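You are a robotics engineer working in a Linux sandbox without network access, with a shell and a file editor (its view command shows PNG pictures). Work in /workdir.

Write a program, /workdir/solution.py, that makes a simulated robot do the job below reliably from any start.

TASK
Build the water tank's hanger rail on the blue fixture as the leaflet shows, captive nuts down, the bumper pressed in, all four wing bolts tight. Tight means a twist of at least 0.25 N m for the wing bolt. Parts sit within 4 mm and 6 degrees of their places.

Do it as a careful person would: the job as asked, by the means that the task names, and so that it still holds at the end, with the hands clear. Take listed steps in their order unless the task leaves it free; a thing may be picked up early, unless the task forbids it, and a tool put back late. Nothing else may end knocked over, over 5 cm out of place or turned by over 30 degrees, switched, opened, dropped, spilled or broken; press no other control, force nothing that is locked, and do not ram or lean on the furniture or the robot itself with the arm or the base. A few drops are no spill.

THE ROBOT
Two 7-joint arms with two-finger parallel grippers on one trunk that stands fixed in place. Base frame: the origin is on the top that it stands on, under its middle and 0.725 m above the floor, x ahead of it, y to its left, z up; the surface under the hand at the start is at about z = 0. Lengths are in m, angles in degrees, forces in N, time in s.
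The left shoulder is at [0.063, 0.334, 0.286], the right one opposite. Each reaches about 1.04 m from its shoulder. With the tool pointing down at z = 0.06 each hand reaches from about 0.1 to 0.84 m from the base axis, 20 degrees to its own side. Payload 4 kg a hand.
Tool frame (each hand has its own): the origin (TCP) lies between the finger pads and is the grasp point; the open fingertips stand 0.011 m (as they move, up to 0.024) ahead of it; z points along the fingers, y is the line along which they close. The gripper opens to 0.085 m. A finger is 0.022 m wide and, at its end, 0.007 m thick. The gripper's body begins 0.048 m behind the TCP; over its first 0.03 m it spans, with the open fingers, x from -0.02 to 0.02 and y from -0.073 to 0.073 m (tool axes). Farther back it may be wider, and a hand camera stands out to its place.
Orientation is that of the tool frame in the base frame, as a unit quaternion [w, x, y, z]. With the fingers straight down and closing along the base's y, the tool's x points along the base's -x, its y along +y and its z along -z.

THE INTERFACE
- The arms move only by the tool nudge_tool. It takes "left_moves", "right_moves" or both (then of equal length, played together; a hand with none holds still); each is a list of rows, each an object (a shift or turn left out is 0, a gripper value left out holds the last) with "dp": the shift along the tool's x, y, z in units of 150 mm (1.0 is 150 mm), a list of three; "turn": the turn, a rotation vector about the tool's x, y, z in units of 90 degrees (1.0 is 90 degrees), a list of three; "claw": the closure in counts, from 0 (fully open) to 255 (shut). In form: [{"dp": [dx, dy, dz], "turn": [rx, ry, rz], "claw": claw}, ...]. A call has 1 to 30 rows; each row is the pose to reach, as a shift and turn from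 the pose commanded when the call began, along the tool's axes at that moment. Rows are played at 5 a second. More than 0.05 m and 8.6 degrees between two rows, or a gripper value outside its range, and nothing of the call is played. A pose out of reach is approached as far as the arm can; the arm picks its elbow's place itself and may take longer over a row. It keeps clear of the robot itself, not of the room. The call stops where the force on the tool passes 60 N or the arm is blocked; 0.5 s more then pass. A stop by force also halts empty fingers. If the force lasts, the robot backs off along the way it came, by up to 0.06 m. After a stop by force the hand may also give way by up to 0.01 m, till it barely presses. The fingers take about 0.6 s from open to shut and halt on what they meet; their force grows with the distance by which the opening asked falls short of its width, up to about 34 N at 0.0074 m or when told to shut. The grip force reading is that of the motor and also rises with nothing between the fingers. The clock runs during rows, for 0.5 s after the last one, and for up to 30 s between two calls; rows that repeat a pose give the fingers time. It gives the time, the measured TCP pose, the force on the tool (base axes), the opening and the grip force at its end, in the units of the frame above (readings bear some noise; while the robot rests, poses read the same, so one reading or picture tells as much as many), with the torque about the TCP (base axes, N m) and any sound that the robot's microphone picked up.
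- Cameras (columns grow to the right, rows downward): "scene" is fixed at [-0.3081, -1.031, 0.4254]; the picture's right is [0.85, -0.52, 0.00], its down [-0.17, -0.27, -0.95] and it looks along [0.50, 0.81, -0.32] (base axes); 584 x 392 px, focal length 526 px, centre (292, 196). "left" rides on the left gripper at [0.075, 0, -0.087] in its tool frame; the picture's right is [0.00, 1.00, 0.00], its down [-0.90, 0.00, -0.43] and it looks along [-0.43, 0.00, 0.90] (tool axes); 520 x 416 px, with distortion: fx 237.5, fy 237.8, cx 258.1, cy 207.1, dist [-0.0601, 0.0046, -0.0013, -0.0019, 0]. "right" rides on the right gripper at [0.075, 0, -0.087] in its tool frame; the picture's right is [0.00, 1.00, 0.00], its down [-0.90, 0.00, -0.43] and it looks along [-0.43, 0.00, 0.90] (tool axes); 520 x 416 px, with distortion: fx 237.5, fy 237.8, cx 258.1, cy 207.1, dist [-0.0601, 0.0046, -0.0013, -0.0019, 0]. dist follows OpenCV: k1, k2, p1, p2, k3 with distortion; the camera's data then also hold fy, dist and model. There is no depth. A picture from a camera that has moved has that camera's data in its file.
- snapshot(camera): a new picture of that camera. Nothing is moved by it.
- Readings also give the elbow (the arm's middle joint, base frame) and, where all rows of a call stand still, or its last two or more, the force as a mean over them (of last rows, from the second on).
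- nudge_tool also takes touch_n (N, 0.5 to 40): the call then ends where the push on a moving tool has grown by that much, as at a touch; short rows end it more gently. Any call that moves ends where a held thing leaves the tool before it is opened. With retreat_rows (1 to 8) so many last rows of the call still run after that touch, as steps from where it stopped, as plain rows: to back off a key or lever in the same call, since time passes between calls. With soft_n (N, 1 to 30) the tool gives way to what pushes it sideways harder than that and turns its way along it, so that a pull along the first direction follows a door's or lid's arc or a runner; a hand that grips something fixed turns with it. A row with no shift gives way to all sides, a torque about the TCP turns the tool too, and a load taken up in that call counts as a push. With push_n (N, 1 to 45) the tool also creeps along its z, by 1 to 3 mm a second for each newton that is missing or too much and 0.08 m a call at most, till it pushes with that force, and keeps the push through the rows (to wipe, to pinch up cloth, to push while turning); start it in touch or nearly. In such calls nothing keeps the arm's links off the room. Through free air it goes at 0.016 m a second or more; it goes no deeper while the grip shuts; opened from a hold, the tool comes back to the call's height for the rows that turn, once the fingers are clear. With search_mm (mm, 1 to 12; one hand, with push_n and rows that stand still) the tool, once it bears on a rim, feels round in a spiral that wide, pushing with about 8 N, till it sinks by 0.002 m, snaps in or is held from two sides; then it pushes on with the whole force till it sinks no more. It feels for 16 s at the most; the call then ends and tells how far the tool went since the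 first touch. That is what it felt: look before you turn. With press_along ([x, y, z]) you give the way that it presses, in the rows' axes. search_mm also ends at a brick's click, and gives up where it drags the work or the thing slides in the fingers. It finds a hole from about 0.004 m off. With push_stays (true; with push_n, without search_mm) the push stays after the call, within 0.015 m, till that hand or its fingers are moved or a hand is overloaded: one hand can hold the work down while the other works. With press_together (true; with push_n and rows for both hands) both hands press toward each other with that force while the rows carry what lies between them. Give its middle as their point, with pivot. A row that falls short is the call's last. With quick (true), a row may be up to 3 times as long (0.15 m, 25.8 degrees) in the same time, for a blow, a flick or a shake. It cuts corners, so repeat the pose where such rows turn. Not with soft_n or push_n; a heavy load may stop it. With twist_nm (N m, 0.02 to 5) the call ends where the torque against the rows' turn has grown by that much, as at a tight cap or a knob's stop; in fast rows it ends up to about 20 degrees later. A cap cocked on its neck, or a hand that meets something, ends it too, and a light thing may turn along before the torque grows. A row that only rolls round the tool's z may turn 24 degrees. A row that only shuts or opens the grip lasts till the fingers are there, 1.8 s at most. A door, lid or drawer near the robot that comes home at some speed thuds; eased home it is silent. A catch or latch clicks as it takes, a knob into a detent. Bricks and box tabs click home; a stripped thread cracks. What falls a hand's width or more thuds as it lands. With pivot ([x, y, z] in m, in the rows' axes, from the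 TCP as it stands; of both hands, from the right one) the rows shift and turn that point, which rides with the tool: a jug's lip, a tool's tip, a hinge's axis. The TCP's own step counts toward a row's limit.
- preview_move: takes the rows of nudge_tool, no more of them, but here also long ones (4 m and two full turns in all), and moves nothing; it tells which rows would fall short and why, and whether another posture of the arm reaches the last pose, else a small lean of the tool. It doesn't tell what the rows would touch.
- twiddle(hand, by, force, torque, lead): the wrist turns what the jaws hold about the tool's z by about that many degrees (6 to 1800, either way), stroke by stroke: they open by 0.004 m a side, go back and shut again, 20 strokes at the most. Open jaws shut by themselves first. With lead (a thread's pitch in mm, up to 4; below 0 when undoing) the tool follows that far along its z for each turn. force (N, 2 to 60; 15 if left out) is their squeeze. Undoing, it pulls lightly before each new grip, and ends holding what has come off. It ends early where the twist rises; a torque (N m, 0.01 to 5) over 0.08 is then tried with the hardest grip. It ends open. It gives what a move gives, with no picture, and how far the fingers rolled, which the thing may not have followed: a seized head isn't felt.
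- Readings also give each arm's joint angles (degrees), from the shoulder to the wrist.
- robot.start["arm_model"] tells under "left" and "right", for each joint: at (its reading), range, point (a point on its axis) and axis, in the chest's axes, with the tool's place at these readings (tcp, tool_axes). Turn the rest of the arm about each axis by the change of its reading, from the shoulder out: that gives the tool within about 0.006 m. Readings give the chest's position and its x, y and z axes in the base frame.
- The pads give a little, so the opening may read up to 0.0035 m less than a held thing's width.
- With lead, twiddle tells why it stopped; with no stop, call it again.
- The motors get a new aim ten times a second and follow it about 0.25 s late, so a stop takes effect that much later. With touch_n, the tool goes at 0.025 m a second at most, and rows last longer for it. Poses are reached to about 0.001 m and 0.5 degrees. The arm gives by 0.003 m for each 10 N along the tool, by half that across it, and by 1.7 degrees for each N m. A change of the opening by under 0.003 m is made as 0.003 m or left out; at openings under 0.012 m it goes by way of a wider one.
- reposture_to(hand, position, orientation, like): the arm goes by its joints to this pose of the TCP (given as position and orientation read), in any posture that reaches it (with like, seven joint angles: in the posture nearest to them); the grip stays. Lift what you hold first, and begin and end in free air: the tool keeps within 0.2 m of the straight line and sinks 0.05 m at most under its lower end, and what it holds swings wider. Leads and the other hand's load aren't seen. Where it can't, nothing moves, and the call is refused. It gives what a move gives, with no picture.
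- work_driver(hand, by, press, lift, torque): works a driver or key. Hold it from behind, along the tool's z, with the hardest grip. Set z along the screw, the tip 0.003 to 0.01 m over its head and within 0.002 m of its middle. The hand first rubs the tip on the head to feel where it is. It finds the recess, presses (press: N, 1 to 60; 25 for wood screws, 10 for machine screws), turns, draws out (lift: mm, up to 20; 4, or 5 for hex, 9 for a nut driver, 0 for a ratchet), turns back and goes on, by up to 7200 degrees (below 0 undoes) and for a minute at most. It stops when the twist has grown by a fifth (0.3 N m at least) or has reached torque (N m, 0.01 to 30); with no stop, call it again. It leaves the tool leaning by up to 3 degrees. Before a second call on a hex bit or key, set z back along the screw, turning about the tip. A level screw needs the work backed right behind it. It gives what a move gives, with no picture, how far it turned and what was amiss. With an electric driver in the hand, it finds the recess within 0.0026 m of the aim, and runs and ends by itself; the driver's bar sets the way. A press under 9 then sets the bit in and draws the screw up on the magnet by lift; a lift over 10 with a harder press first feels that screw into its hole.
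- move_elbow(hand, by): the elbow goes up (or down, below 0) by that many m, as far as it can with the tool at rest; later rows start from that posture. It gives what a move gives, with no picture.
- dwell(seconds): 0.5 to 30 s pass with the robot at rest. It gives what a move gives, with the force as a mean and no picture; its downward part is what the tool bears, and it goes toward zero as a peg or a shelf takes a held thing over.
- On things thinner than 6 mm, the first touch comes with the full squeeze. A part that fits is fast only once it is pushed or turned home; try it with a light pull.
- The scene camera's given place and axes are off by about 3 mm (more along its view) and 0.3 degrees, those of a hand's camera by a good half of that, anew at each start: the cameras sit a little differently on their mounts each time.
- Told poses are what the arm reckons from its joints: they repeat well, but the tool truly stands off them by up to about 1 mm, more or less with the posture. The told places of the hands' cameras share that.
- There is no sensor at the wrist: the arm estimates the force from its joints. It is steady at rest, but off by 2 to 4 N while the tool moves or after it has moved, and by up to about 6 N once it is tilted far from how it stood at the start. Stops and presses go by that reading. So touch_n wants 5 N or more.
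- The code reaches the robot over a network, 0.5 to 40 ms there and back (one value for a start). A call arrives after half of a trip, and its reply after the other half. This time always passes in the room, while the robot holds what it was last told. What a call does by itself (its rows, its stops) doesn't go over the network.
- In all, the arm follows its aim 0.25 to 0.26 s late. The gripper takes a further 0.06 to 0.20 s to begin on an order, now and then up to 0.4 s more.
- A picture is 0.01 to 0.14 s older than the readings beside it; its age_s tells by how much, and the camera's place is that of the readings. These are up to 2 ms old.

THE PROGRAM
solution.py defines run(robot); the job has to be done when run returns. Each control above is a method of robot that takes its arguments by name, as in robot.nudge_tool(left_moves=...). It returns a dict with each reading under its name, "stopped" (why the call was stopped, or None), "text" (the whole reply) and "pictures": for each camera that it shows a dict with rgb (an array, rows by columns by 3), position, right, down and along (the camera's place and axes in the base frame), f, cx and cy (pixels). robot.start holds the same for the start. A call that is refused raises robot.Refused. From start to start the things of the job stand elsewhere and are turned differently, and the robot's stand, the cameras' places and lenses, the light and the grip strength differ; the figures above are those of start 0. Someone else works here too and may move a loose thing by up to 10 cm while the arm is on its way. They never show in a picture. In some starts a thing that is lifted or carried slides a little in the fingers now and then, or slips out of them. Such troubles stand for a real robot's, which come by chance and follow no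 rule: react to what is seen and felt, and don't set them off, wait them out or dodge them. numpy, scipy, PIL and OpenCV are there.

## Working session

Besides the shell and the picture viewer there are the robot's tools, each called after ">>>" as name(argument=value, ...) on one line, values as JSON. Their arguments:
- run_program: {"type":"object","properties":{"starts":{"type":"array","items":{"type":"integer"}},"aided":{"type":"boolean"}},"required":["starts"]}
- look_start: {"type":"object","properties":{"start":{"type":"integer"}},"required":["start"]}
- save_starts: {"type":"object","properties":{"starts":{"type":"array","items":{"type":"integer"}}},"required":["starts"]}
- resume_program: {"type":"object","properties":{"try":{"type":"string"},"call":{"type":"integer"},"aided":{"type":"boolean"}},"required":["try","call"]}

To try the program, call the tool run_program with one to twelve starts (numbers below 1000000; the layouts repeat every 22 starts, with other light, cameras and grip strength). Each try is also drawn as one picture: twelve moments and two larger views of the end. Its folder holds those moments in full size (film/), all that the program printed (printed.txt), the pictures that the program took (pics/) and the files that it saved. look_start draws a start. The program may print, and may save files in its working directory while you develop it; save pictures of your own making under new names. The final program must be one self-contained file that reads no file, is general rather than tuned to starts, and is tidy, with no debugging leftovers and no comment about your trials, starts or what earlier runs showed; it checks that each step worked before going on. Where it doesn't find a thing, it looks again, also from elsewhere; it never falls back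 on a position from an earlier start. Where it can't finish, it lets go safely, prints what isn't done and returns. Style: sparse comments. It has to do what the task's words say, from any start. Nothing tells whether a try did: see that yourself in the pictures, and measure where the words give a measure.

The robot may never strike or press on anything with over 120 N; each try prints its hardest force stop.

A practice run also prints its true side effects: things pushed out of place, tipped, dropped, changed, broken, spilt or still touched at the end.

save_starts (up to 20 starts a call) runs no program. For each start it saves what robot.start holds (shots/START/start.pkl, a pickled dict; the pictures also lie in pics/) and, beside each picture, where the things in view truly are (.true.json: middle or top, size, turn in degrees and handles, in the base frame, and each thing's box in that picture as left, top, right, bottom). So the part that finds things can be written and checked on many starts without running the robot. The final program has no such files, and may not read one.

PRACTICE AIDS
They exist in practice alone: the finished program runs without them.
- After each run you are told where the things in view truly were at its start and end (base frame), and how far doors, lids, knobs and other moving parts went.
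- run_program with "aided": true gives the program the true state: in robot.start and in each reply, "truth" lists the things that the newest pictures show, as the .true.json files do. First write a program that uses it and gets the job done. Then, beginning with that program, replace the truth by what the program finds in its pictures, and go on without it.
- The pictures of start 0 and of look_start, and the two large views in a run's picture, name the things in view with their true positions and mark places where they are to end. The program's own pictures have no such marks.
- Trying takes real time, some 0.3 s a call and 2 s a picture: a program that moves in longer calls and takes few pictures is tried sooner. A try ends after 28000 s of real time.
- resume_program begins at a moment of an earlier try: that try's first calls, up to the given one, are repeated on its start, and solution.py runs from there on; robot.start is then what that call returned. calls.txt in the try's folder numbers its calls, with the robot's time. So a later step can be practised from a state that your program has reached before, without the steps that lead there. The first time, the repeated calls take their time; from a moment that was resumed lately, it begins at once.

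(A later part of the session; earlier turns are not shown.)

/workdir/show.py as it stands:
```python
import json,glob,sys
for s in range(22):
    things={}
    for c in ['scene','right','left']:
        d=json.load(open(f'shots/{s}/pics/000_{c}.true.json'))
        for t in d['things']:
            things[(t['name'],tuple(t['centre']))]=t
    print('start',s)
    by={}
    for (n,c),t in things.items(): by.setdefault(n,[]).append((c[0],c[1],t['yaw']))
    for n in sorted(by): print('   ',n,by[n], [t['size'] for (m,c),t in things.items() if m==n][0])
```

View /tmp/a.png

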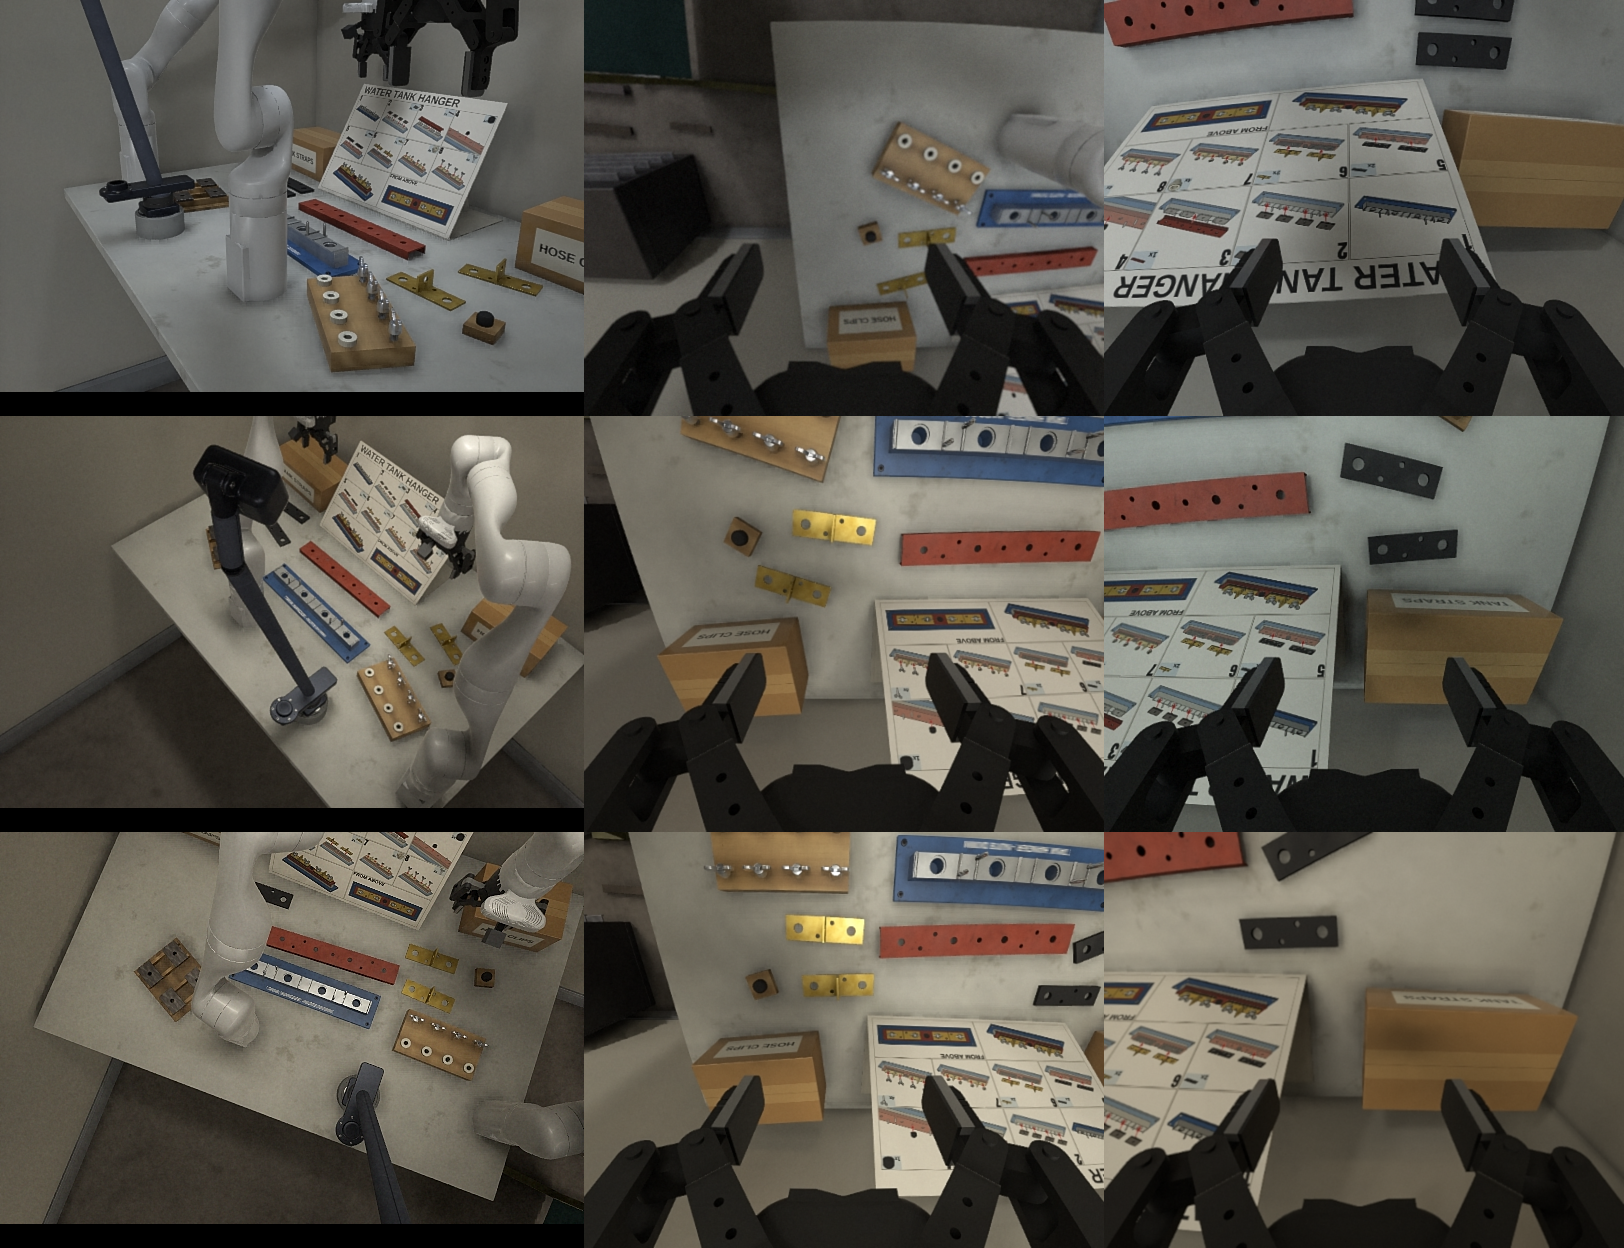

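View /tmp/b.png

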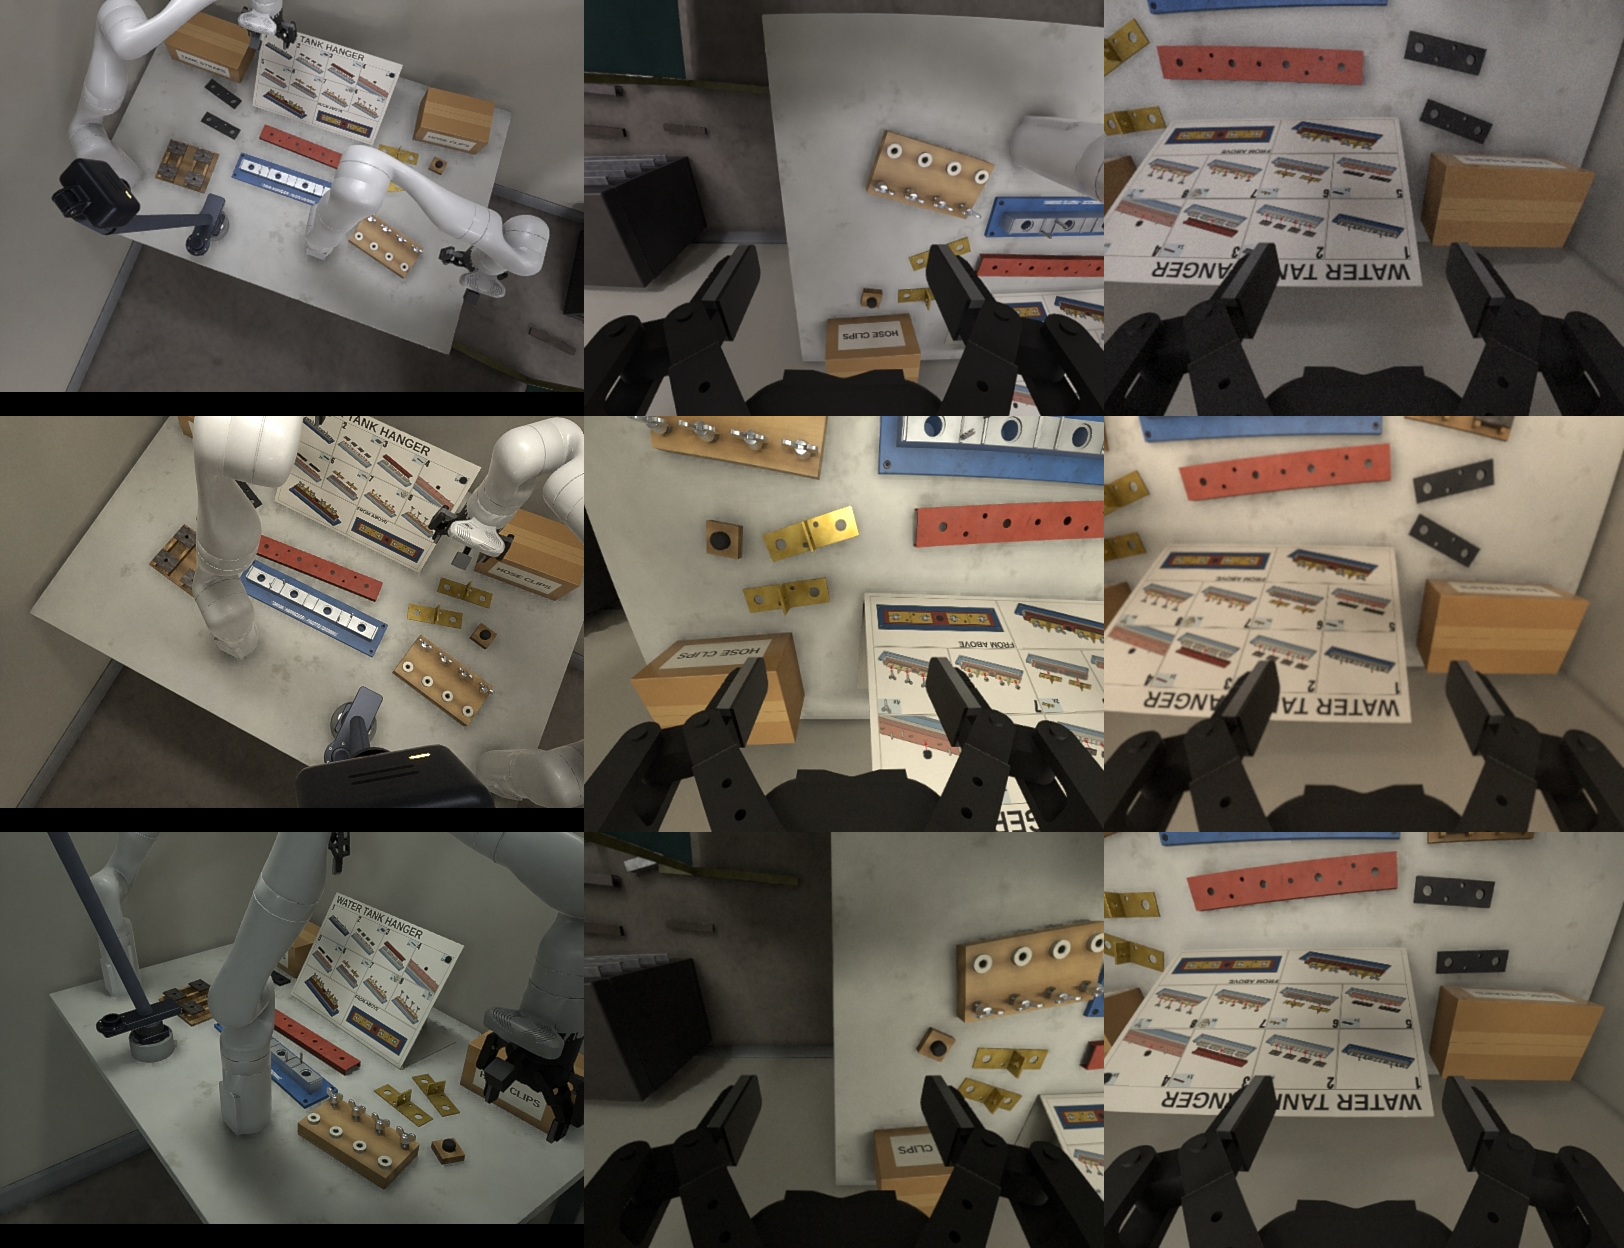

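```bash
cd /workdir; python3 show.py | tail -42; python3 -c "
import pickle
for s in range(22):
    d=pickle.load(open(f'shots/{s}/start.pkl','rb'))
    print(s,d['left_position'],d['left_orientation'],d['right_position'],d['right_orientation'],d['chest position'],d['pictures']['scene']['position'],d['pictures']['scene']['along'], d['pictures']['left']['f'],d['pictures']['left']['rgb'].shape)
"
```

```text
start 16
    channel rail [(0.319, 0.191, -91.0)] [0.34, 0.05, 0.018]
    flanged bush [(0.122, -0.059, -75.0), (0.137, -0.111, -75.0), (0.151, -0.163, -75.0), (0.165, -0.215, -75.0)] [0.024, 0.024, 0.019]
    rubber pad [(0.323, 0.503, -78.0), (0.4, 0.542, -95.0)] [0.132, 0.04, 0.008]
    strap bracket [(0.309, -0.098, -95.0), (0.409, -0.117, -103.0)] [0.132, 0.04, 0.034]
    welded anchor plate [(0.143, 0.601, -104.0), (0.122, 0.513, -104.0), (0.221, 0.582, -104.0), (0.2, 0.494, -104.0)] [0.058, 0.04, 0.018]
    wing bolt [(0.182, -0.042, -75.0), (0.197, -0.094, -75.0), (0.211, -0.146, -75.0)] [0.039, 0.019, 0.06]
start 17
    channel rail [(0.325, -0.193, -91.0)] [0.34, 0.05, 0.018]
    flanged bush [(0.1, -0.454, -64.0), (0.124, -0.502, -64.0), (0.147, -0.551, -64.0), (0.17, -0.6, -64.0)] [0.024, 0.024, 0.019]
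    rubber pad [(0.32, 0.118, -78.0), (0.404, 0.156, -92.0)] [0.132, 0.04, 0.008]
    strap bracket [(0.324, -0.499, -102.0), (0.446, -0.487, -88.0)] [0.132, 0.04, 0.034]
    welded anchor plate [(0.103, 0.196, -72.0), (0.131, 0.111, -72.0), (0.179, 0.221, -72.0), (0.207, 0.135, -72.0)] [0.058, 0.04, 0.018]
    wing bolt [(0.156, -0.427, -64.0), (0.179, -0.476, -64.0), (0.203, -0.524, -64.0)] [0.039, 0.019, 0.06]
start 18
    channel rail [(0.345, 0.221, -93.0)] [0.34, 0.05, 0.018]
    flanged bush [(0.152, -0.058, -99.0), (0.144, -0.111, -99.0), (0.135, -0.164, -99.0), (0.127, -0.218, -99.0)] [0.024, 0.024, 0.019]
    rubber pad [(0.331, 0.56, -104.0), (0.412, 0.545, -82.0)] [0.132, 0.04, 0.008]
    strap bracket [(0.313, -0.086, -128.0), (0.407, -0.08, -88.0)] [0.132, 0.04, 0.034]
    welded anchor plate [(0.093, 0.563, -113.0), (0.058, 0.48, -113.0), (0.167, 0.531, -113.0), (0.132, 0.448, -113.0)] [0.058, 0.04, 0.018]
    wing bolt [(0.213, -0.067, -99.0), (0.205, -0.12, -99.0), (0.197, -0.174, -99.0)] [0.039, 0.019, 0.06]
start 19
    channel rail [(0.328, -0.198, -89.0)] [0.34, 0.05, 0.018]
    flanged bush [(0.1, -0.458, -78.0), (0.111, -0.511, -78.0), (0.123, -0.564, -78.0), (0.134, -0.616, -78.0)] [0.024, 0.024, 0.019]
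    rubber pad [(0.333, 0.094, -87.0), (0.416, 0.126, -97.0)] [0.132, 0.04, 0.008]
    strap bracket [(0.274, -0.46, -73.0), (0.356, -0.496, -85.0)] [0.132, 0.04, 0.034]
    welded anchor plate [(0.12, 0.148, -70.0), (0.151, 0.063, -70.0), (0.195, 0.175, -70.0), (0.226, 0.091, -70.0)] [0.058, 0.04, 0.018]
    wing bolt [(0.16, -0.445, -78.0), (0.172, -0.498, -78.0), (0.183, -0.551, -78.0)] [0.039, 0.019, 0.06]
start 20
    channel rail [(0.343, -0.14, -87.0)] [0.34, 0.05, 0.018]
    flanged bush [(0.166, -0.434, -94.0), (0.162, -0.488, -94.0), (0.158, -0.542, -94.0), (0.154, -0.596, -94.0)] [0.024, 0.024, 0.019]
    rubber pad [(0.33, 0.118, -94.0), (0.419, 0.156, -89.0)] [0.132, 0.04, 0.008]
    strap bracket [(0.296, -0.493, -93.0), (0.432, -0.508, -85.0)] [0.132, 0.04, 0.034]
    welded anchor plate [(0.129, 0.139, -70.0), (0.16, 0.055, -70.0), (0.204, 0.167, -70.0), (0.235, 0.083, -70.0)] [0.058, 0.04, 0.018]
    wing bolt [(0.228, -0.439, -94.0), (0.224, -0.493, -94.0), (0.22, -0.547, -94.0)] [0.039, 0.019, 0.06]
start 21
    channel rail [(0.352, 0.249, -97.0)] [0.34, 0.05, 0.018]
    flanged bush [(0.135, -0.076, -88.0), (0.137, -0.129, -88.0), (0.139, -0.183, -88.0), (0.141, -0.237, -88.0)] [0.024, 0.024, 0.019]
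    rubber pad [(0.294, 0.549, -73.0), (0.4, 0.52, -103.0)] [0.132, 0.04, 0.008]
    strap bracket [(0.316, -0.097, -85.0), (0.391, -0.09, -79.0)] [0.132, 0.04, 0.034]
    welded anchor plate [(0.071, 0.577, -83.0), (0.082, 0.488, -83.0), (0.15, 0.587, -83.0), (0.161, 0.498, -83.0)] [0.058, 0.04, 0.018]
    wing bolt [(0.197, -0.073, -88.0), (0.199, -0.127, -88.0), (0.201, -0.181, -88.0)] [0.039, 0.019, 0.06]
0 [0.5426, -0.0298, 0.2998] [0.0, 0.0, 1.0, 0.0] [0.0622, -0.6767, 0.3744] [0.0, 0.0, 1.0, -0.001] [-0.0001, 0.0, 0.2859] [-0.3081 -1.031   0.4254] [ 0.4973  0.8076 -0.3169] 237.5 (416, 520, 3)
1 [0.4471, 0.4907, 0.2826] [0.001, 0.001, 1.0, 0.0] [0.3755, -0.0201, 0.323] [0.001, 0.0, 1.0, 0.0] [0.0002, -0.0001, 0.2858] [-0.3711 -0.3728  1.2592] [ 0.3563  0.4209 -0.8342] 237.5 (416, 520, 3)
2 [0.4802, 0.4905, 0.2713] [0.0, 0.0, 1.0, 0.0] [0.3717, -0.0572, 0.3548] [0.0, 0.0, 1.0, -0.001] [0.0, 0.0001, 0.2857] [-0.0308  0.1562  1.1429] [ 0.1109  0.0405 -0.993 ] 237.5 (416, 520, 3)
3 [0.4589, -0.0348, 0.3741] [0.0, 0.001, 1.0, 0.0] [0.062, -0.6764, 0.3373] [0.0, 0.0, 1.0, 0.0] [0.0001, -0.0001, 0.2858] [-0.2129 -0.3375  1.513 ] [ 0.2469  0.0883 -0.965 ] 237.5 (416, 520, 3)
4 [0.4405, 0.3737, 0.3676] [0.001, 0.0, 1.0, -0.001] [0.3758, -0.0188, 0.2679] [0.0, 0.0, 1.0, 0.0] [0.0001, -0.0001, 0.2857] [-0.1246  0.0858  1.1223] [ 0.2599  0.1364 -0.9559] 237.5 (416, 520, 3)
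5 [0.4569, -0.054, 0.3742] [0.001, 0.0, 1.0, 0.001] [0.2073, -0.7818, 0.2657] [0.0, 0.0, 1.0, 0.0] [-0.0, -0.0, 0.2858] [-0.3418 -1.0292  0.7301] [ 0.4908  0.6787 -0.5463] 237.5 (416, 520, 3)
6 [0.4987, 0.4971, 0.3202] [0.0, 0.0, 1.0, -0.002] [0.3746, 0.0357, 0.3177] [0.0, 0.0, 1.0, 0.0] [-0.0002, 0.0001, 0.2859] [-0.0905 -0.3219  0.9367] [ 0.2268  0.5068 -0.8317] 237.5 (416, 520, 3)
7 [0.4006, 0.3678, 0.2976] [0.001, -0.001, 1.0, 0.0] [0.3757, -0.0204, 0.3496] [0.0, 0.0, 1.0, 0.0] [0.0001, -0.0001, 0.2856] [-0.1315  0.135   1.1366] [ 0.3199  0.116  -0.9403] 237.5 (416, 520, 3)
8 [0.4565, -0.0534, 0.3741] [0.0, 0.0, 1.0, 0.0] [0.0612, -0.6764, 0.333] [-0.001, 0.002, 1.0, 0.001] [-0.0001, -0.0001, 0.2858] [-0.3467 -0.7888  0.796 ] [ 0.4892  0.5461 -0.6801] 237.5 (416, 520, 3)
9 [0.4692, 0.3941, 0.3609] [-0.001, -0.001, 1.0, 0.0] [0.3756, -0.0194, 0.3173] [0.0, 0.0, 1.0, 0.0] [-0.0, -0.0, 0.2859] [-0.3283 -0.3676  0.8532] [ 0.4443  0.5439 -0.7119] 237.5 (416, 520, 3)
10 [0.5431, -0.0089, 0.294] [0.0, 0.0, 1.0, -0.001] [0.0648, -0.8015, 0.2663] [0.0, 0.0, 1.0, 0.0] [-0.0, 0.0001, 0.2858] [-0.2983 -0.9833  0.7842] [ 0.4097  0.668  -0.6212] 237.5 (416, 520, 3)
11 [0.4597, -0.0064, 0.3689] [0.0, 0.0, 1.0, 0.0] [0.0645, -0.8018, 0.2741] [0.0, 0.0, 1.0, 0.0] [0.0, 0.0, 0.2858] [-0.573  -1.1771  1.0467] [ 0.4705  0.628  -0.6198] 237.5 (416, 520, 3)
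12 [0.4345, 0.3276, 0.3544] [0.001, 0.0, 1.0, 0.0] [0.3748, -0.0259, 0.2855] [0.0, -0.001, 1.0, 0.001] [-0.0003, 0.0, 0.2857] [-0.4439 -0.3203  0.8458] [ 0.5479  0.5091 -0.6638] 237.5 (416, 520, 3)
13 [0.4574, -0.0485, 0.3742] [0.0, 0.001, 1.0, -0.001] [0.0619, -0.6763, 0.3483] [0.0, 0.0, 1.0, 0.0] [0.0, 0.0, 0.2859] [-0.2617 -0.381   1.43  ] [ 0.2978  0.13   -0.9457] 237.5 (416, 520, 3)
14 [0.4733, 0.4237, 0.3499] [0.0, 0.0, 1.0, 0.0] [0.3742, -0.0307, 0.3549] [-0.001, 0.0, 1.0, 0.001] [0.0001, 0.0, 0.2857] [-0.432  -0.3852  0.7187] [ 0.5649  0.5929 -0.5739] 237.5 (416, 520, 3)
15 [0.4548, -0.0685, 0.3742] [0.0, 0.0, 1.0, 0.0] [0.0653, -0.8024, 0.3074] [0.0, 0.0, 1.0, 0.0] [-0.0003, 0.0001, 0.2858] [-0.3012 -1.0907  0.7428] [ 0.3549  0.7505 -0.5575] 237.5 (416, 520, 3)
16 [0.4118, 0.3549, 0.3356] [0.0, 0.0, 1.0, 0.0] [0.3757, -0.0205, 0.2789] [0.0, 0.0, 1.0, 0.0] [-0.0, -0.0001, 0.2858] [-0.1529  0.6354  0.9886] [ 0.3399 -0.3379 -0.8777] 237.5 (416, 520, 3)
17 [0.4597, -0.0186, 0.374] [0.0, 0.0, 1.0, 0.0] [0.0616, -0.6765, 0.3507] [0.001, 0.001, 1.0, 0.0] [0.0001, -0.0001, 0.2859] [-0.2781 -0.8546  0.8068] [ 0.4172  0.6306 -0.6544] 237.5 (416, 520, 3)
18 [0.2235, 0.6391, 0.348] [0.0, -0.001, 1.0, 0.0] [0.3764, -0.0083, 0.3283] [0.001, 0.001, 1.0, 0.0] [-0.0001, -0.0, 0.2857] [-0.2486  0.0306  1.465 ] [ 0.2477  0.1205 -0.9613] 237.5 (416, 520, 3)
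19 [0.4588, -0.0274, 0.3741] [0.0, 0.0, 1.0, 0.0] [0.0617, -0.6768, 0.3544] [0.0, 0.0, 1.0, 0.0] [0.0001, -0.0001, 0.2858] [-0.3683 -0.2471  1.4274] [ 0.4096 -0.0197 -0.9121] 237.5 (416, 520, 3)
20 [0.4557, -0.061, 0.3743] [0.0, 0.0, 1.0, 0.0] [0.0616, -0.6758, 0.3672] [0.0, 0.002, 1.0, 0.0] [-0.0, 0.0001, 0.2859] [-0.3725 -0.8798  0.7505] [ 0.5062  0.6325 -0.5863] 237.5 (416, 520, 3)
21 [0.5457, 0.4528, 0.2837] [0.0, 0.0, 1.0, 0.0] [0.3718, -0.0565, 0.3545] [0.0, 0.0, 1.0, 0.0] [-0.0001, -0.0001, 0.2859] [-0.3174 -0.0095  1.421 ] [ 0.2865  0.1541 -0.9456] 237.5 (416, 520, 3)
```

```bash
cd /workdir; mkdir -p dev; cat > dev/base.py <<'E'
import math, json, pickle
import numpy as np
import cv2
from scipy.spatial.transform import Rotation as Rot

def quat_R(q):
    return Rot.from_quat([q[1], q[2], q[3], q[0]]).as_matrix()

def R_quat(R):
    x, y, z, w = Rot.from_matrix(R).as_quat()
    return [float(w), float(x), float(y), float(z)]

def Rz(deg):
    return Rot.from_euler('z', deg, degrees=True).as_matrix()

DOWN = np.diag([-1.0, 1.0, -1.0])

def down(yaw=0.0, pitch=0.0):
    return Rz(yaw) @ DOWN @ Rot.from_euler('y', pitch, degrees=True).as_matrix()

class Bot:
    def __init__(s, robot):
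        s.r = robot
        s.last = robot.start
        s.cmd = {h: s.pose(h) for h in ('left', 'right')}
        s.log = []
    def pose(s, h):
        return np.array(s.last[h + '_position'], float), quat_R(s.last[h + '_orientation'])
    def rows(s, h, poses, claw=None):
        p0, R0 = s.cmd[h]
        out = []
        for p, R in poses:
            row = {'dp': (R0.T @ (p - p0) / 0.15).tolist(), 'turn': (Rot.from_matrix(R0.T @ R).as_rotvec(degrees=True) / 90).tolist()}
            if claw is not None: row['claw'] = claw
            out.append(row)
        return out
    def move(s, h, p, R=None, claw=None, step=0.04, ang=8.0, **kw):
        p = np.array(p, float)
        p0, R0 = s.cmd[h]
        if R is None: R = R0
        rv = Rot.from_matrix(R0.T @ R).as_rotvec()
        n = max(1, int(math.ceil(max(np.linalg.norm(p - p0) / step, np.degrees(np.linalg.norm(rv)) / ang))))
        poses = [(p0 + (p - p0) * k / n, R0 @ Rot.from_rotvec(rv * k / n).as_matrix()) for k in range(1, n + 1)]
        for i in range(0, n, 30):
            part = poses[i:i + 30]
            s.last = s.r.nudge_tool(**{h + '_moves': s.rows(h, part, claw)}, **kw)
            s.cmd[h] = part[-1]
            if s.last['stopped']:
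                print('STOP', s.last['stopped']); s.cmd[h] = s.pose(h); break
        return s.last
    def snap(s, cam, tag=''):
        r = s.r.snapshot(camera=cam)
        s.log.append((tag, cam, r['pictures'][cam], r.get('truth')))
        return r
    def save(s):
        pickle.dump(s.log, open('log.pkl', 'wb'))
E
cat dev/base.py > solution.py; cat >> solution.py <<'E'

def run(robot):
    b = Bot(robot)
    print(robot.start.get('truth'))
    r = b.move('left', [0.42, -0.10, 0.30])
    print(r['text']); print(r.keys(), list(r['pictures']))
    CAM = np.array([0.075, 0, -0.087])
    for y in (-0.08, -0.2, -0.32):
        for x, z in ((0.42, 0.33), (0.36, 0.24)):
            R = down(0, -25)
            r = b.move('left', np.array([x, y, z]) - R @ CAM, R)
            print(r['left_position'], r['left_joint angles'], r['stopped'])
            r = b.snap('left', 'leaf')
    print(r['text']); print(r.get('truth'))
    b.save()
E
python3 -c "
import sys; sys.path.insert(0,'dev')
from base import *
for p in (-25,25): print(down(0,p)@np.array([-0.43,0,0.9]), down(0,p)@np.array([0.075,0,-0.087]))
"
```

```text
[ 0.77006878  0.         -0.63395116] [-0.10474087  0.          0.04715241]
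[ 0.00935591  0.         -0.99740286] [-0.0312053   0.          0.11054515]
```

>>> look_start(start=3)

```text
clock: 0.0
left_position: [0.4589, -0.0348, 0.3741]
left_orientation: [0.0, 0.001, 1.0, 0.0]
left_ft_force: [0.0, 0.0, 0.0]
left_torque: [0.0, 0.0, 0.0]
left_grip_width: 0.0853
left_grasp_force: 0.0
left_joint angles: [43.4, 32.9, 2.6, 48.9, -1.4, 98.2, 138.6]
left_elbow: [0.23, 0.1773, 0.6391]
right_position: [0.062, -0.6764, 0.3373]
right_orientation: [0.0, 0.0, 1.0, 0.0]
right_ft_force: [0.0, 0.0, 0.0]
right_torque: [0.0, 0.0, 0.0]
right_grip_width: 0.0853
right_grasp_force: 0.1
right_joint angles: [-84.1, 4.9, 6.4, 95.7, -0.5, 79.3, -89.4]
right_elbow: [0.058, -0.3671, 0.7049]
chest position: [0.0001, -0.0001, 0.2858]
chest axes: [[1.0, 0.0, 0.0], [0.0, 1.0, 0.0], [0.0, 0.0, 1.0]]
pictures: runs/003_start3/pics/000_scene.png, runs/003_start3/pics/000_right.png, runs/003_start3/pics/000_left.png
```

>>> run_program(starts=[3], aided=true)

```text
start 3: the program ran to its end; ended at 12 s after 13 calls; force stops 0; side effects: none; picture: runs/004_start3/film.png
truly, at the start (base frame, m): welded anchor plate middle [0.112, 0.197, 0.021], turned -88.0 degrees; welded anchor plate middle [0.115, 0.107, 0.021], turned -88.0 degrees; welded anchor plate middle [0.192, 0.199, 0.021], turned -88.0 degrees; welded anchor plate middle [0.195, 0.109, 0.021], turned -88.0 degrees; channel rail middle [0.336, -0.203, 0.009], turned -93.0 degrees; rubber pad middle [0.32, 0.104, 0.004], turned -100.0 degrees; strap bracket middle [0.302, -0.463, 0.017], turned -66.0 degrees; rubber pad middle [0.43, 0.139, 0.004], turned -108.0 degrees; strap bracket middle [0.421, -0.477, 0.017], turned -85.0 degrees; flanged bush middle [0.113, -0.436,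 0.03], turned -106.0 degrees; flanged bush middle [0.099, -0.488, 0.03], turned -106.0 degrees; flanged bush middle [0.084, -0.54, 0.03], turned -106.0 degrees; flanged bush middle [0.07, -0.592, 0.03], turned -106.0 degrees; wing bolt middle [0.173, -0.453, 0.036], turned -106.0 degrees; wing bolt middle [0.159, -0.505, 0.036], turned -106.0 degrees; wing bolt middle [0.144, -0.557, 0.036], turned -106.0 degrees
truly, at the end (base frame, m): welded anchor plate middle [0.112, 0.197, 0.021], turned -88.0 degrees; welded anchor plate middle [0.115, 0.107, 0.021], turned -88.0 degrees; welded anchor plate middle [0.192, 0.199, 0.021], turned -88.0 degrees; welded anchor plate middle [0.195, 0.109, 0.021], turned -88.0 degrees; channel rail middle [0.336, -0.203, 0.009], turned -93.0 degrees; strap bracket middle [0.302, -0.463, 0.017], turned -66.0 degrees; rubber pad middle [0.43, 0.139, 0.004], turned -108.0 degrees; strap bracket middle [0.421, -0.477, 0.017], turned -85.0 degrees; flanged bush middle [0.113, -0.436, 0.03], turned -106.0 degrees; flanged bush middle [0.099, -0.488, 0.03], turned -106.0 degrees; flanged bush middle [0.084, -0.54, 0.03], turned -106.0 degrees; flanged bush middle [0.07, -0.592, 0.03], turned -106.0 degrees; wing bolt middle [0.173, -0.453, 0.036], turned -106.0 degrees; wing bolt middle [0.159, -0.505, 0.036], turned -106.0 degrees; wing bolt middle [0.144, -0.557, 0.036], turned -106.0 degrees; wing bolt middle [0.13, -0.609, 0.036], turned -106.0 degrees
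64.2, 16.9, 59.2, 111.7] None
[0.5079, -0.2859, 0.2587] [63.0, 68.7, 21.6, 1.9, 0.6, 96.2, 122.5] None
[0.4482, -0.287, 0.1687] [74.4, 58.7, 22.4, 43.3, 3.6, 68.2, 114.5] None
taken
[{'name': 'welded anchor plate', 'centre': [0.112, 0.197, 0.021], 'size': [0.058, 0.04, 0.018], 'yaw': -88.0, 'tilt': 0, 'foot_top_z': [0.013, 0.03]}, {'name': 'welded anchor plate', 'centre': [0.115, 0.107, 0.021], 'size': [0.058, 0.04, 0.018], 'yaw': -88.0, 'tilt': 0, 'foot_top_z': [0.013, 0.03]}, {'name': 'welded anchor plate', 'centre': [0.192, 0.199, 0.021], 'size': [0.058, 0.04, 0.018], 'yaw': -88.0, 'tilt': 0, 'foot_top_z': [0.013, 0.03]}, {'name': 'welded anchor plate', 'centre': [0.195, 0.109, 0.021], 'size': [0.058, 0.04, 0.018], 'yaw': -88.0, 'tilt': 0, 'foot_top_z': [0.013, 0.03]}, {'name': 'channel rail', 'centre': [0.336, -0.203, 0.009], 'size': [0.34, 0.05, 0.018], 'yaw': -93.0, 'tilt': 0, 'foot_top_z': [0.0, 0.018]}, {'name': 'rubber pad', 'centre': [0.32, 0.104, 0.004], 'size': [0.132, 0.04, 0.008], 'yaw': -100.0, 'tilt': 0, 'foot_top_z': [0.0, 0.008]}, {'name': 'strap bracket', 'centre': [0.302, -0.463, 0.017], 'size': [0.132, 0.04, 0.034], 'yaw': -66.0, 'tilt': 0, 'foot_top_z': [0.0, 0.034]}, {'name': 'rubber pad', 'centre': [0.43, 0.139, 0.004], 'size': [0.132, 0.04, 0.008], 'yaw': -108.0, 'tilt': 0, 'foot_top_z': [0.0, 0.008]}, {'name': 'strap bracket', 'centre': [0.421, -0.477, 0.017], 'size': [0.132, 0.04, 0.034], 'yaw': -85.0, 'tilt': 0, 'foot_top_z': [0.0, 0.034]}, {'name': 'flanged bush', 'centre': [0.113, -0.436, 0.03], 'size': [0.024, 0.024, 0.019], 'yaw': -106.0, 'tilt': 0, 'foot_top_z': [0.02, 0.039]}, {'name': 'flanged bush', 'centre': [0.099, -0.488, 0.03], 'size': [0.024, 0.024, 0.019], 'yaw': -106.0, 'tilt': 0, 'foot_top_z': [0.02, 0.039]}, {'name': 'flanged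 bush', 'centre': [0.084, -0.54, 0.03], 'size': [0.024, 0.024, 0.019], 'yaw': -106.0, 'tilt': 0, 'foot_top_z': [0.02, 0.039]}, {'name': 'flanged bush', 'centre': [0.07, -0.592, 0.03], 'size': [0.024, 0.024, 0.019], 'yaw': -106.0, 'tilt': 0, 'foot_top_z': [0.02, 0.039]}, {'name': 'wing bolt', 'centre': [0.173, -0.453, 0.036], 'size': [0.039, 0.019, 0.06], 'yaw': -106.0, 'tilt': 0, 'foot_top_z': [0.006, 0.066]}, {'name': 'wing bolt', 'centre': [0.159, -0.505, 0.036], 'size': [0.039, 0.019, 0.06], 'yaw': -106.0, 'tilt': 0, 'foot_top_z': [0.006, 0.066]}, {'name': 'wing bolt', 'centre': [0.144, -0.557, 0.036], 'size': [0.039, 0.019, 0.06], 'yaw': -106.0, 'tilt': 0, 'foot_top_z': [0.006, 0.066]}]
```

View /workdir/runs/003_start3/pics/000_scene.png

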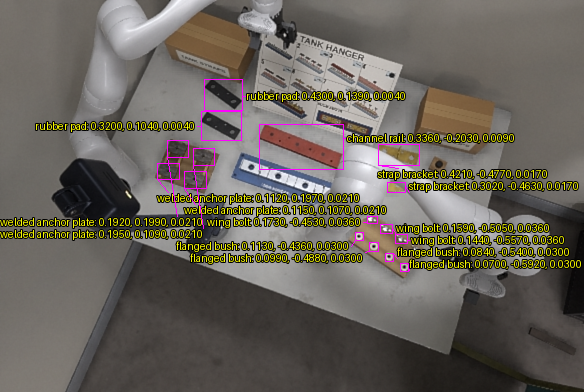

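```bash
cd /workdir; ls -R runs/004_start3 | head -60; cat runs/004_start3/calls.txt; head -c 3000 runs/004_start3/printed.txt | tail -c 100; grep -v "^\[{" runs/004_start3/printed.txt; python3 -c "
import pickle,numpy as np,cv2
L=pickle.load(open('runs/004_start3/log.pkl','rb'))
ims=[cv2.resize(l[2]['rgb'][::-1,::-1,::-1],None,fx=2,fy=2,interpolation=cv2.INTER_CUBIC) for l in L]
cv2.imwrite('/tmp/a.png',np.hstack([ims[1],ims[3]]))
cv2.imwrite('/tmp/b.png',np.hstack([ims[2],ims[5]]))
"
```

```text
runs/004_start3:
calls.txt
film
film.png
log.pkl
pics
printed.txt
solution.py

runs/004_start3/film:
00_0s.png
01_0s.png
02_6s.png
03_6s.png
04_6s.png
05_6s.png
06_11s.png
07_11s.png
08_11s.png
09_11s.png
10_12s.png
11_12s.png

runs/004_start3/pics:
000_left.json
000_left.png
000_right.json
000_right.png
000_scene.json
000_scene.png
003_left.json
003_left.png
005_left.json
005_left.png
008_left.json
008_left.png
010_left.json
010_left.png
013_left.json
013_left.png
015_left.json
015_left.png
1 1.3 s nudge_tool
2 2.8 s nudge_tool
3 2.8 s snapshot
4 4.0 s nudge_tool
5 4.0 s snapshot
6 5.5 s nudge_tool
7 5.6 s snapshot
8 7.5 s nudge_tool
9 7.5 s snapshot
10 10.6 s nudge_tool
11 10.7 s snapshot
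12 12.4 s nudge_tool
13 12.4 s snapshot
 -0.3671, 0.7049]
left joints allow a turn about the tool's z of: [50.0, -340.0]
chest position: [0.clock: 1.3
left_position: [0.4198, -0.1005, 0.2998]
left_orientation: [0.0, 0.001, 1.0, 0.001]
left_ft_force: [-1.1, -0.8, -0.5]
left_torque: [0.23, -0.35, 0.0]
left_grip_width: 0.0853
left_grasp_force: 0.1
left_joint angles: [50.5, 36.0, 1.0, 57.1, -0.5, 86.9, 130.4]
left_elbow: [0.221, 0.143, 0.6261]
right_position: [0.0619, -0.6764, 0.3373]
right_orientation: [0.0, 0.0, 1.0, 0.0]
right_ft_force: [0.1, 0.0, 0.0]
right_torque: [-0.01, 0.02, 0.0]
right_grip_width: 0.0853
right_grasp_force: 0.1
right_joint angles: [-84.1, 4.9, 6.4, 95.7, -0.5, 79.3, -89.4]
right_elbow: [0.058, -0.3671, 0.7049]
left joints allow a turn about the tool's z of: [50.0, -340.0]
chest position: [0.0001, -0.0001, 0.2858]
chest axes: [[1.0, 0.0, 0.0], [0.0, 1.0, 0.0], [0.0, 0.0, 1.0]]
dict_keys(['stopped', 'text', 'clock', 'left_position', 'left_orientation', 'left_ft_force', 'left_torque', 'left_grip_width', 'left_grasp_force', 'left_joint angles', 'left_elbow', 'right_position', 'right_orientation', 'right_ft_force', 'right_torque', 'right_grip_width', 'right_grasp_force', 'right_joint angles', 'right_elbow', "left joints allow a turn about the tool's z of", 'chest position', 'chest axes', 'truth', 'pictures']) []
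[0.5246, -0.0798, 0.2839] [55.8, 32.2, 9.4, 72.2, 15.4, 60.1, 125.4] None
[0.4649, -0.0798, 0.1926] [63.1, 32.7, 10.8, 89.8, 20.9, 45.0, 112.0] None
[0.5252, -0.2003, 0.283] [60.3, 48.2, 7.9, 42.2, 15.0, 76.2, 122.2] None
[0.465, -0.1998, 0.193] [67.4, 45.7, 10.3, 64.2, 16.9, 59.2, 111.7] None
[0.5079, -0.2859, 0.2587] [63.0, 68.7, 21.6, 1.9, 0.6, 96.2, 122.5] None
[0.4482, -0.287, 0.1687] [74.4, 58.7, 22.4, 43.3, 3.6, 68.2, 114.5] None
taken
```

View /tmp/a.png

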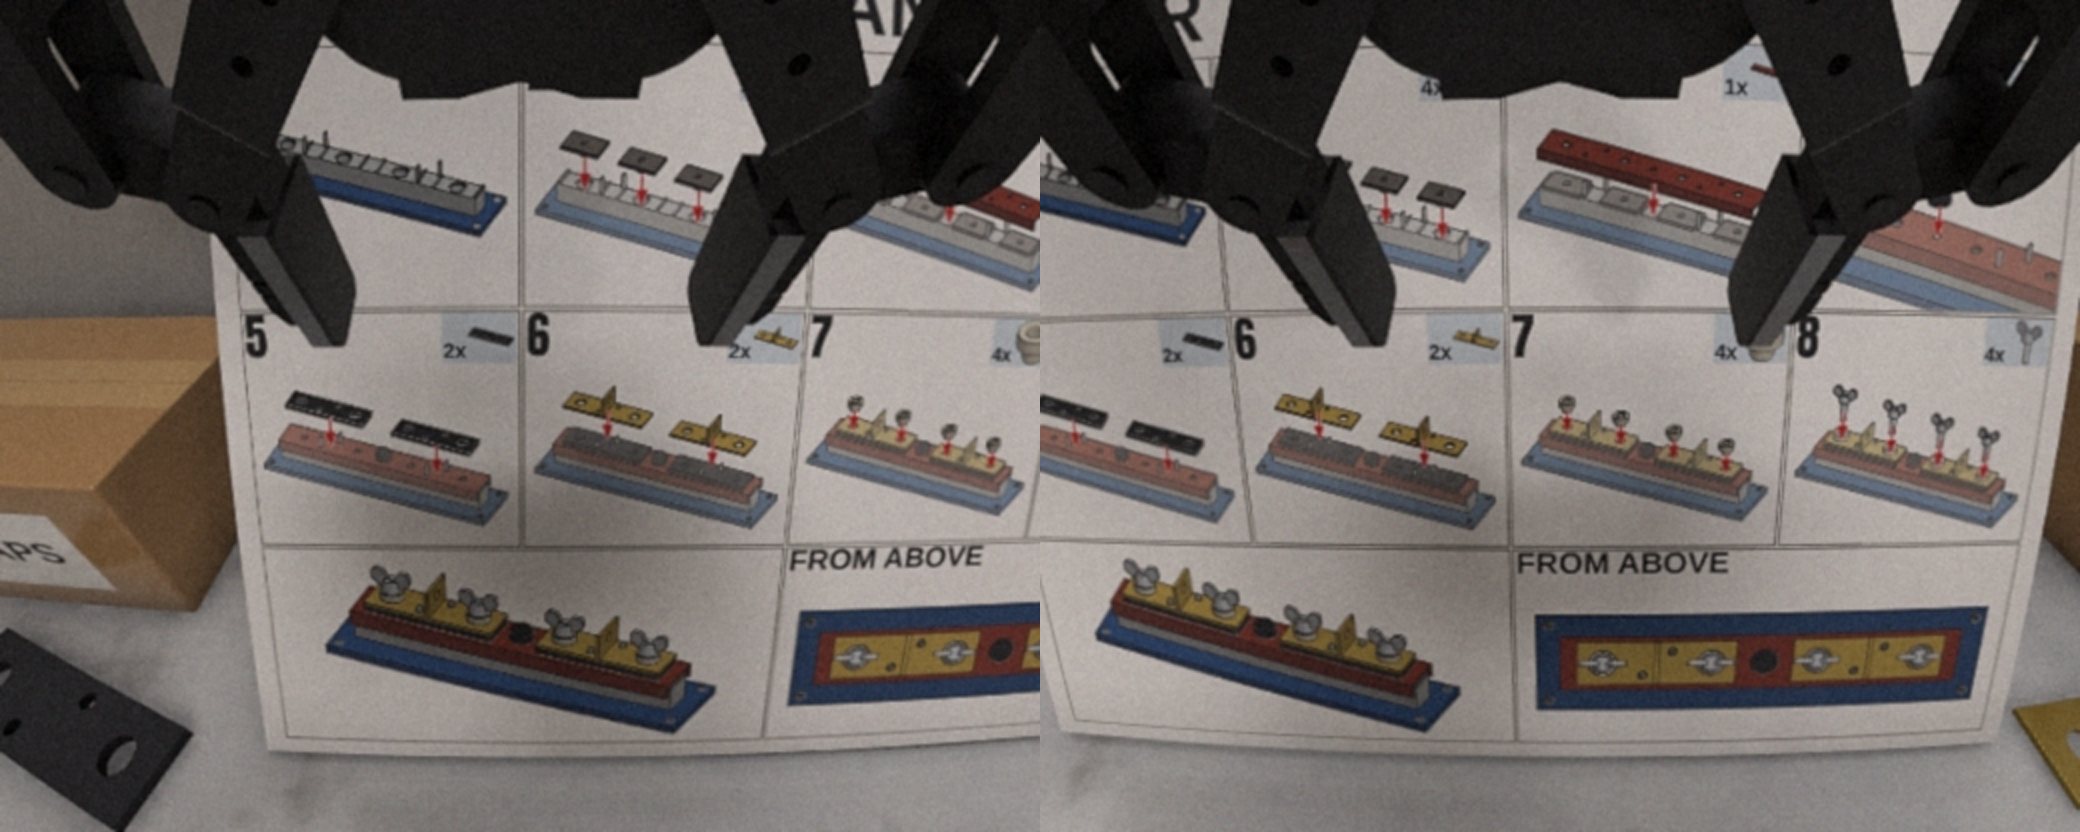

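View /tmp/b.png

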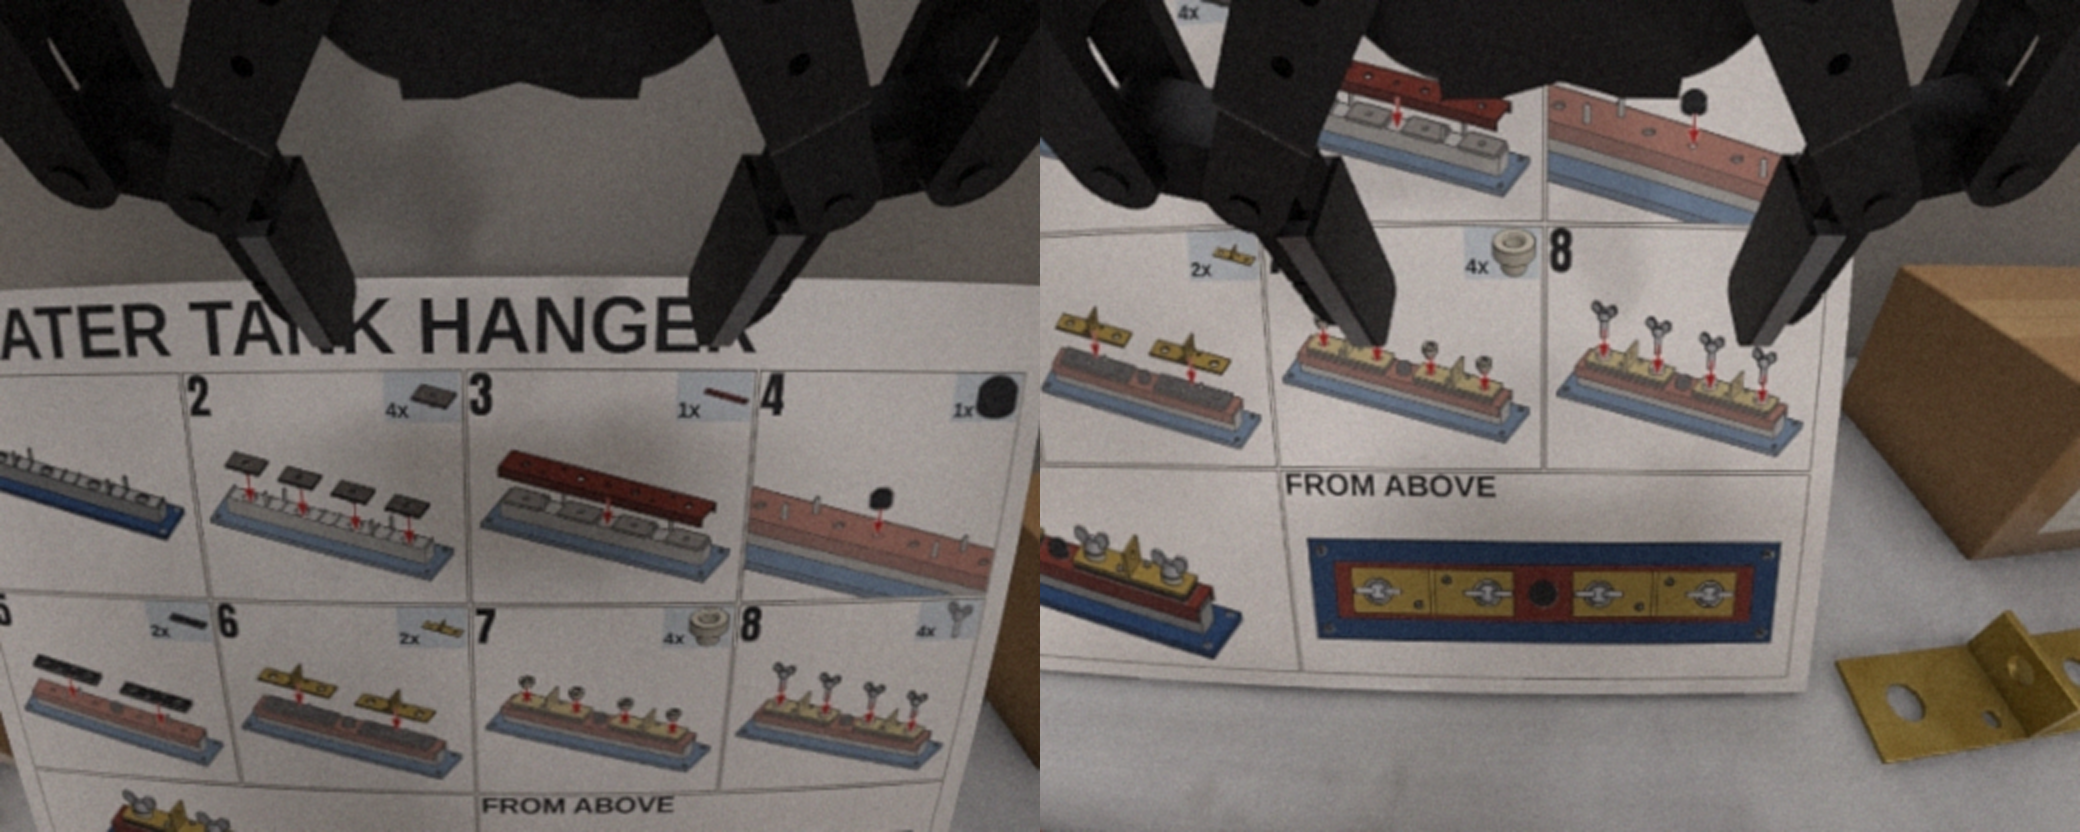

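```bash
cd /workdir; cat dev/base.py > solution.py; cat >> solution.py <<'E'

CAM = np.array([0.075, 0, -0.087])
def run(robot):
    b = Bot(robot)
    def view(h, c, yaw, pitch, tag):
        R = down(yaw, pitch)
        r = b.move(h, np.array(c) - R @ CAM, R)
        print(tag, np.round(np.array(c) - R @ CAM, 3), r[h + '_position'], r[h + '_joint angles'], r['stopped'])
        b.snap(h, tag)
    view('left', [0.25, 0.62, 0.36], 0, 25, 'tray_hi')
    view('left', [0.17, 0.62, 0.19], 30, 25, 'tray')
    view('left', [0.14, 0.66, 0.17], 70, 25, 'tray')
    view('left', [0.33, 0.53, 0.19], 0, 25, 'pad')
    view('left', [0.33, 0.53, 0.15], 0, 25, 'pad')
    view('left', [0.30, 0.62, 0.36], 0, 25, 'away')
    view('right', [0.30, 0.22, 0.38], 0, 25, 'all')
    view('right', [0.25, 0.24, 0.24], 0, 25, 'fix')
    view('right', [0.22, 0.16, 0.21], 0, 25, 'fix')
    view('right', [0.22, 0.16, 0.21], 45, 15, 'fix')
    view('right', [0.20, 0.10, 0.19], 90, 0, 'fix')
    view('right', [0.20, 0.22, 0.21], 90, 15, 'fix')
    view('right', [0.27, 0.24, 0.21], 0, 25, 'fix')
    view('right', [0.37, 0.24, 0.21], 0, 25, 'rail')
    view('right', [0.35, 0.16, 0.17], 0, 25, 'rail')
    view('right', [0.35, -0.04, 0.19], 0, 25, 'brk')
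    view('right', [0.33, -0.17, 0.18], 0, 25, 'bump')
    view('right', [0.20, -0.11, 0.22], 20, 25, 'board')
    b.save()
E
```

```text
(no output)
```

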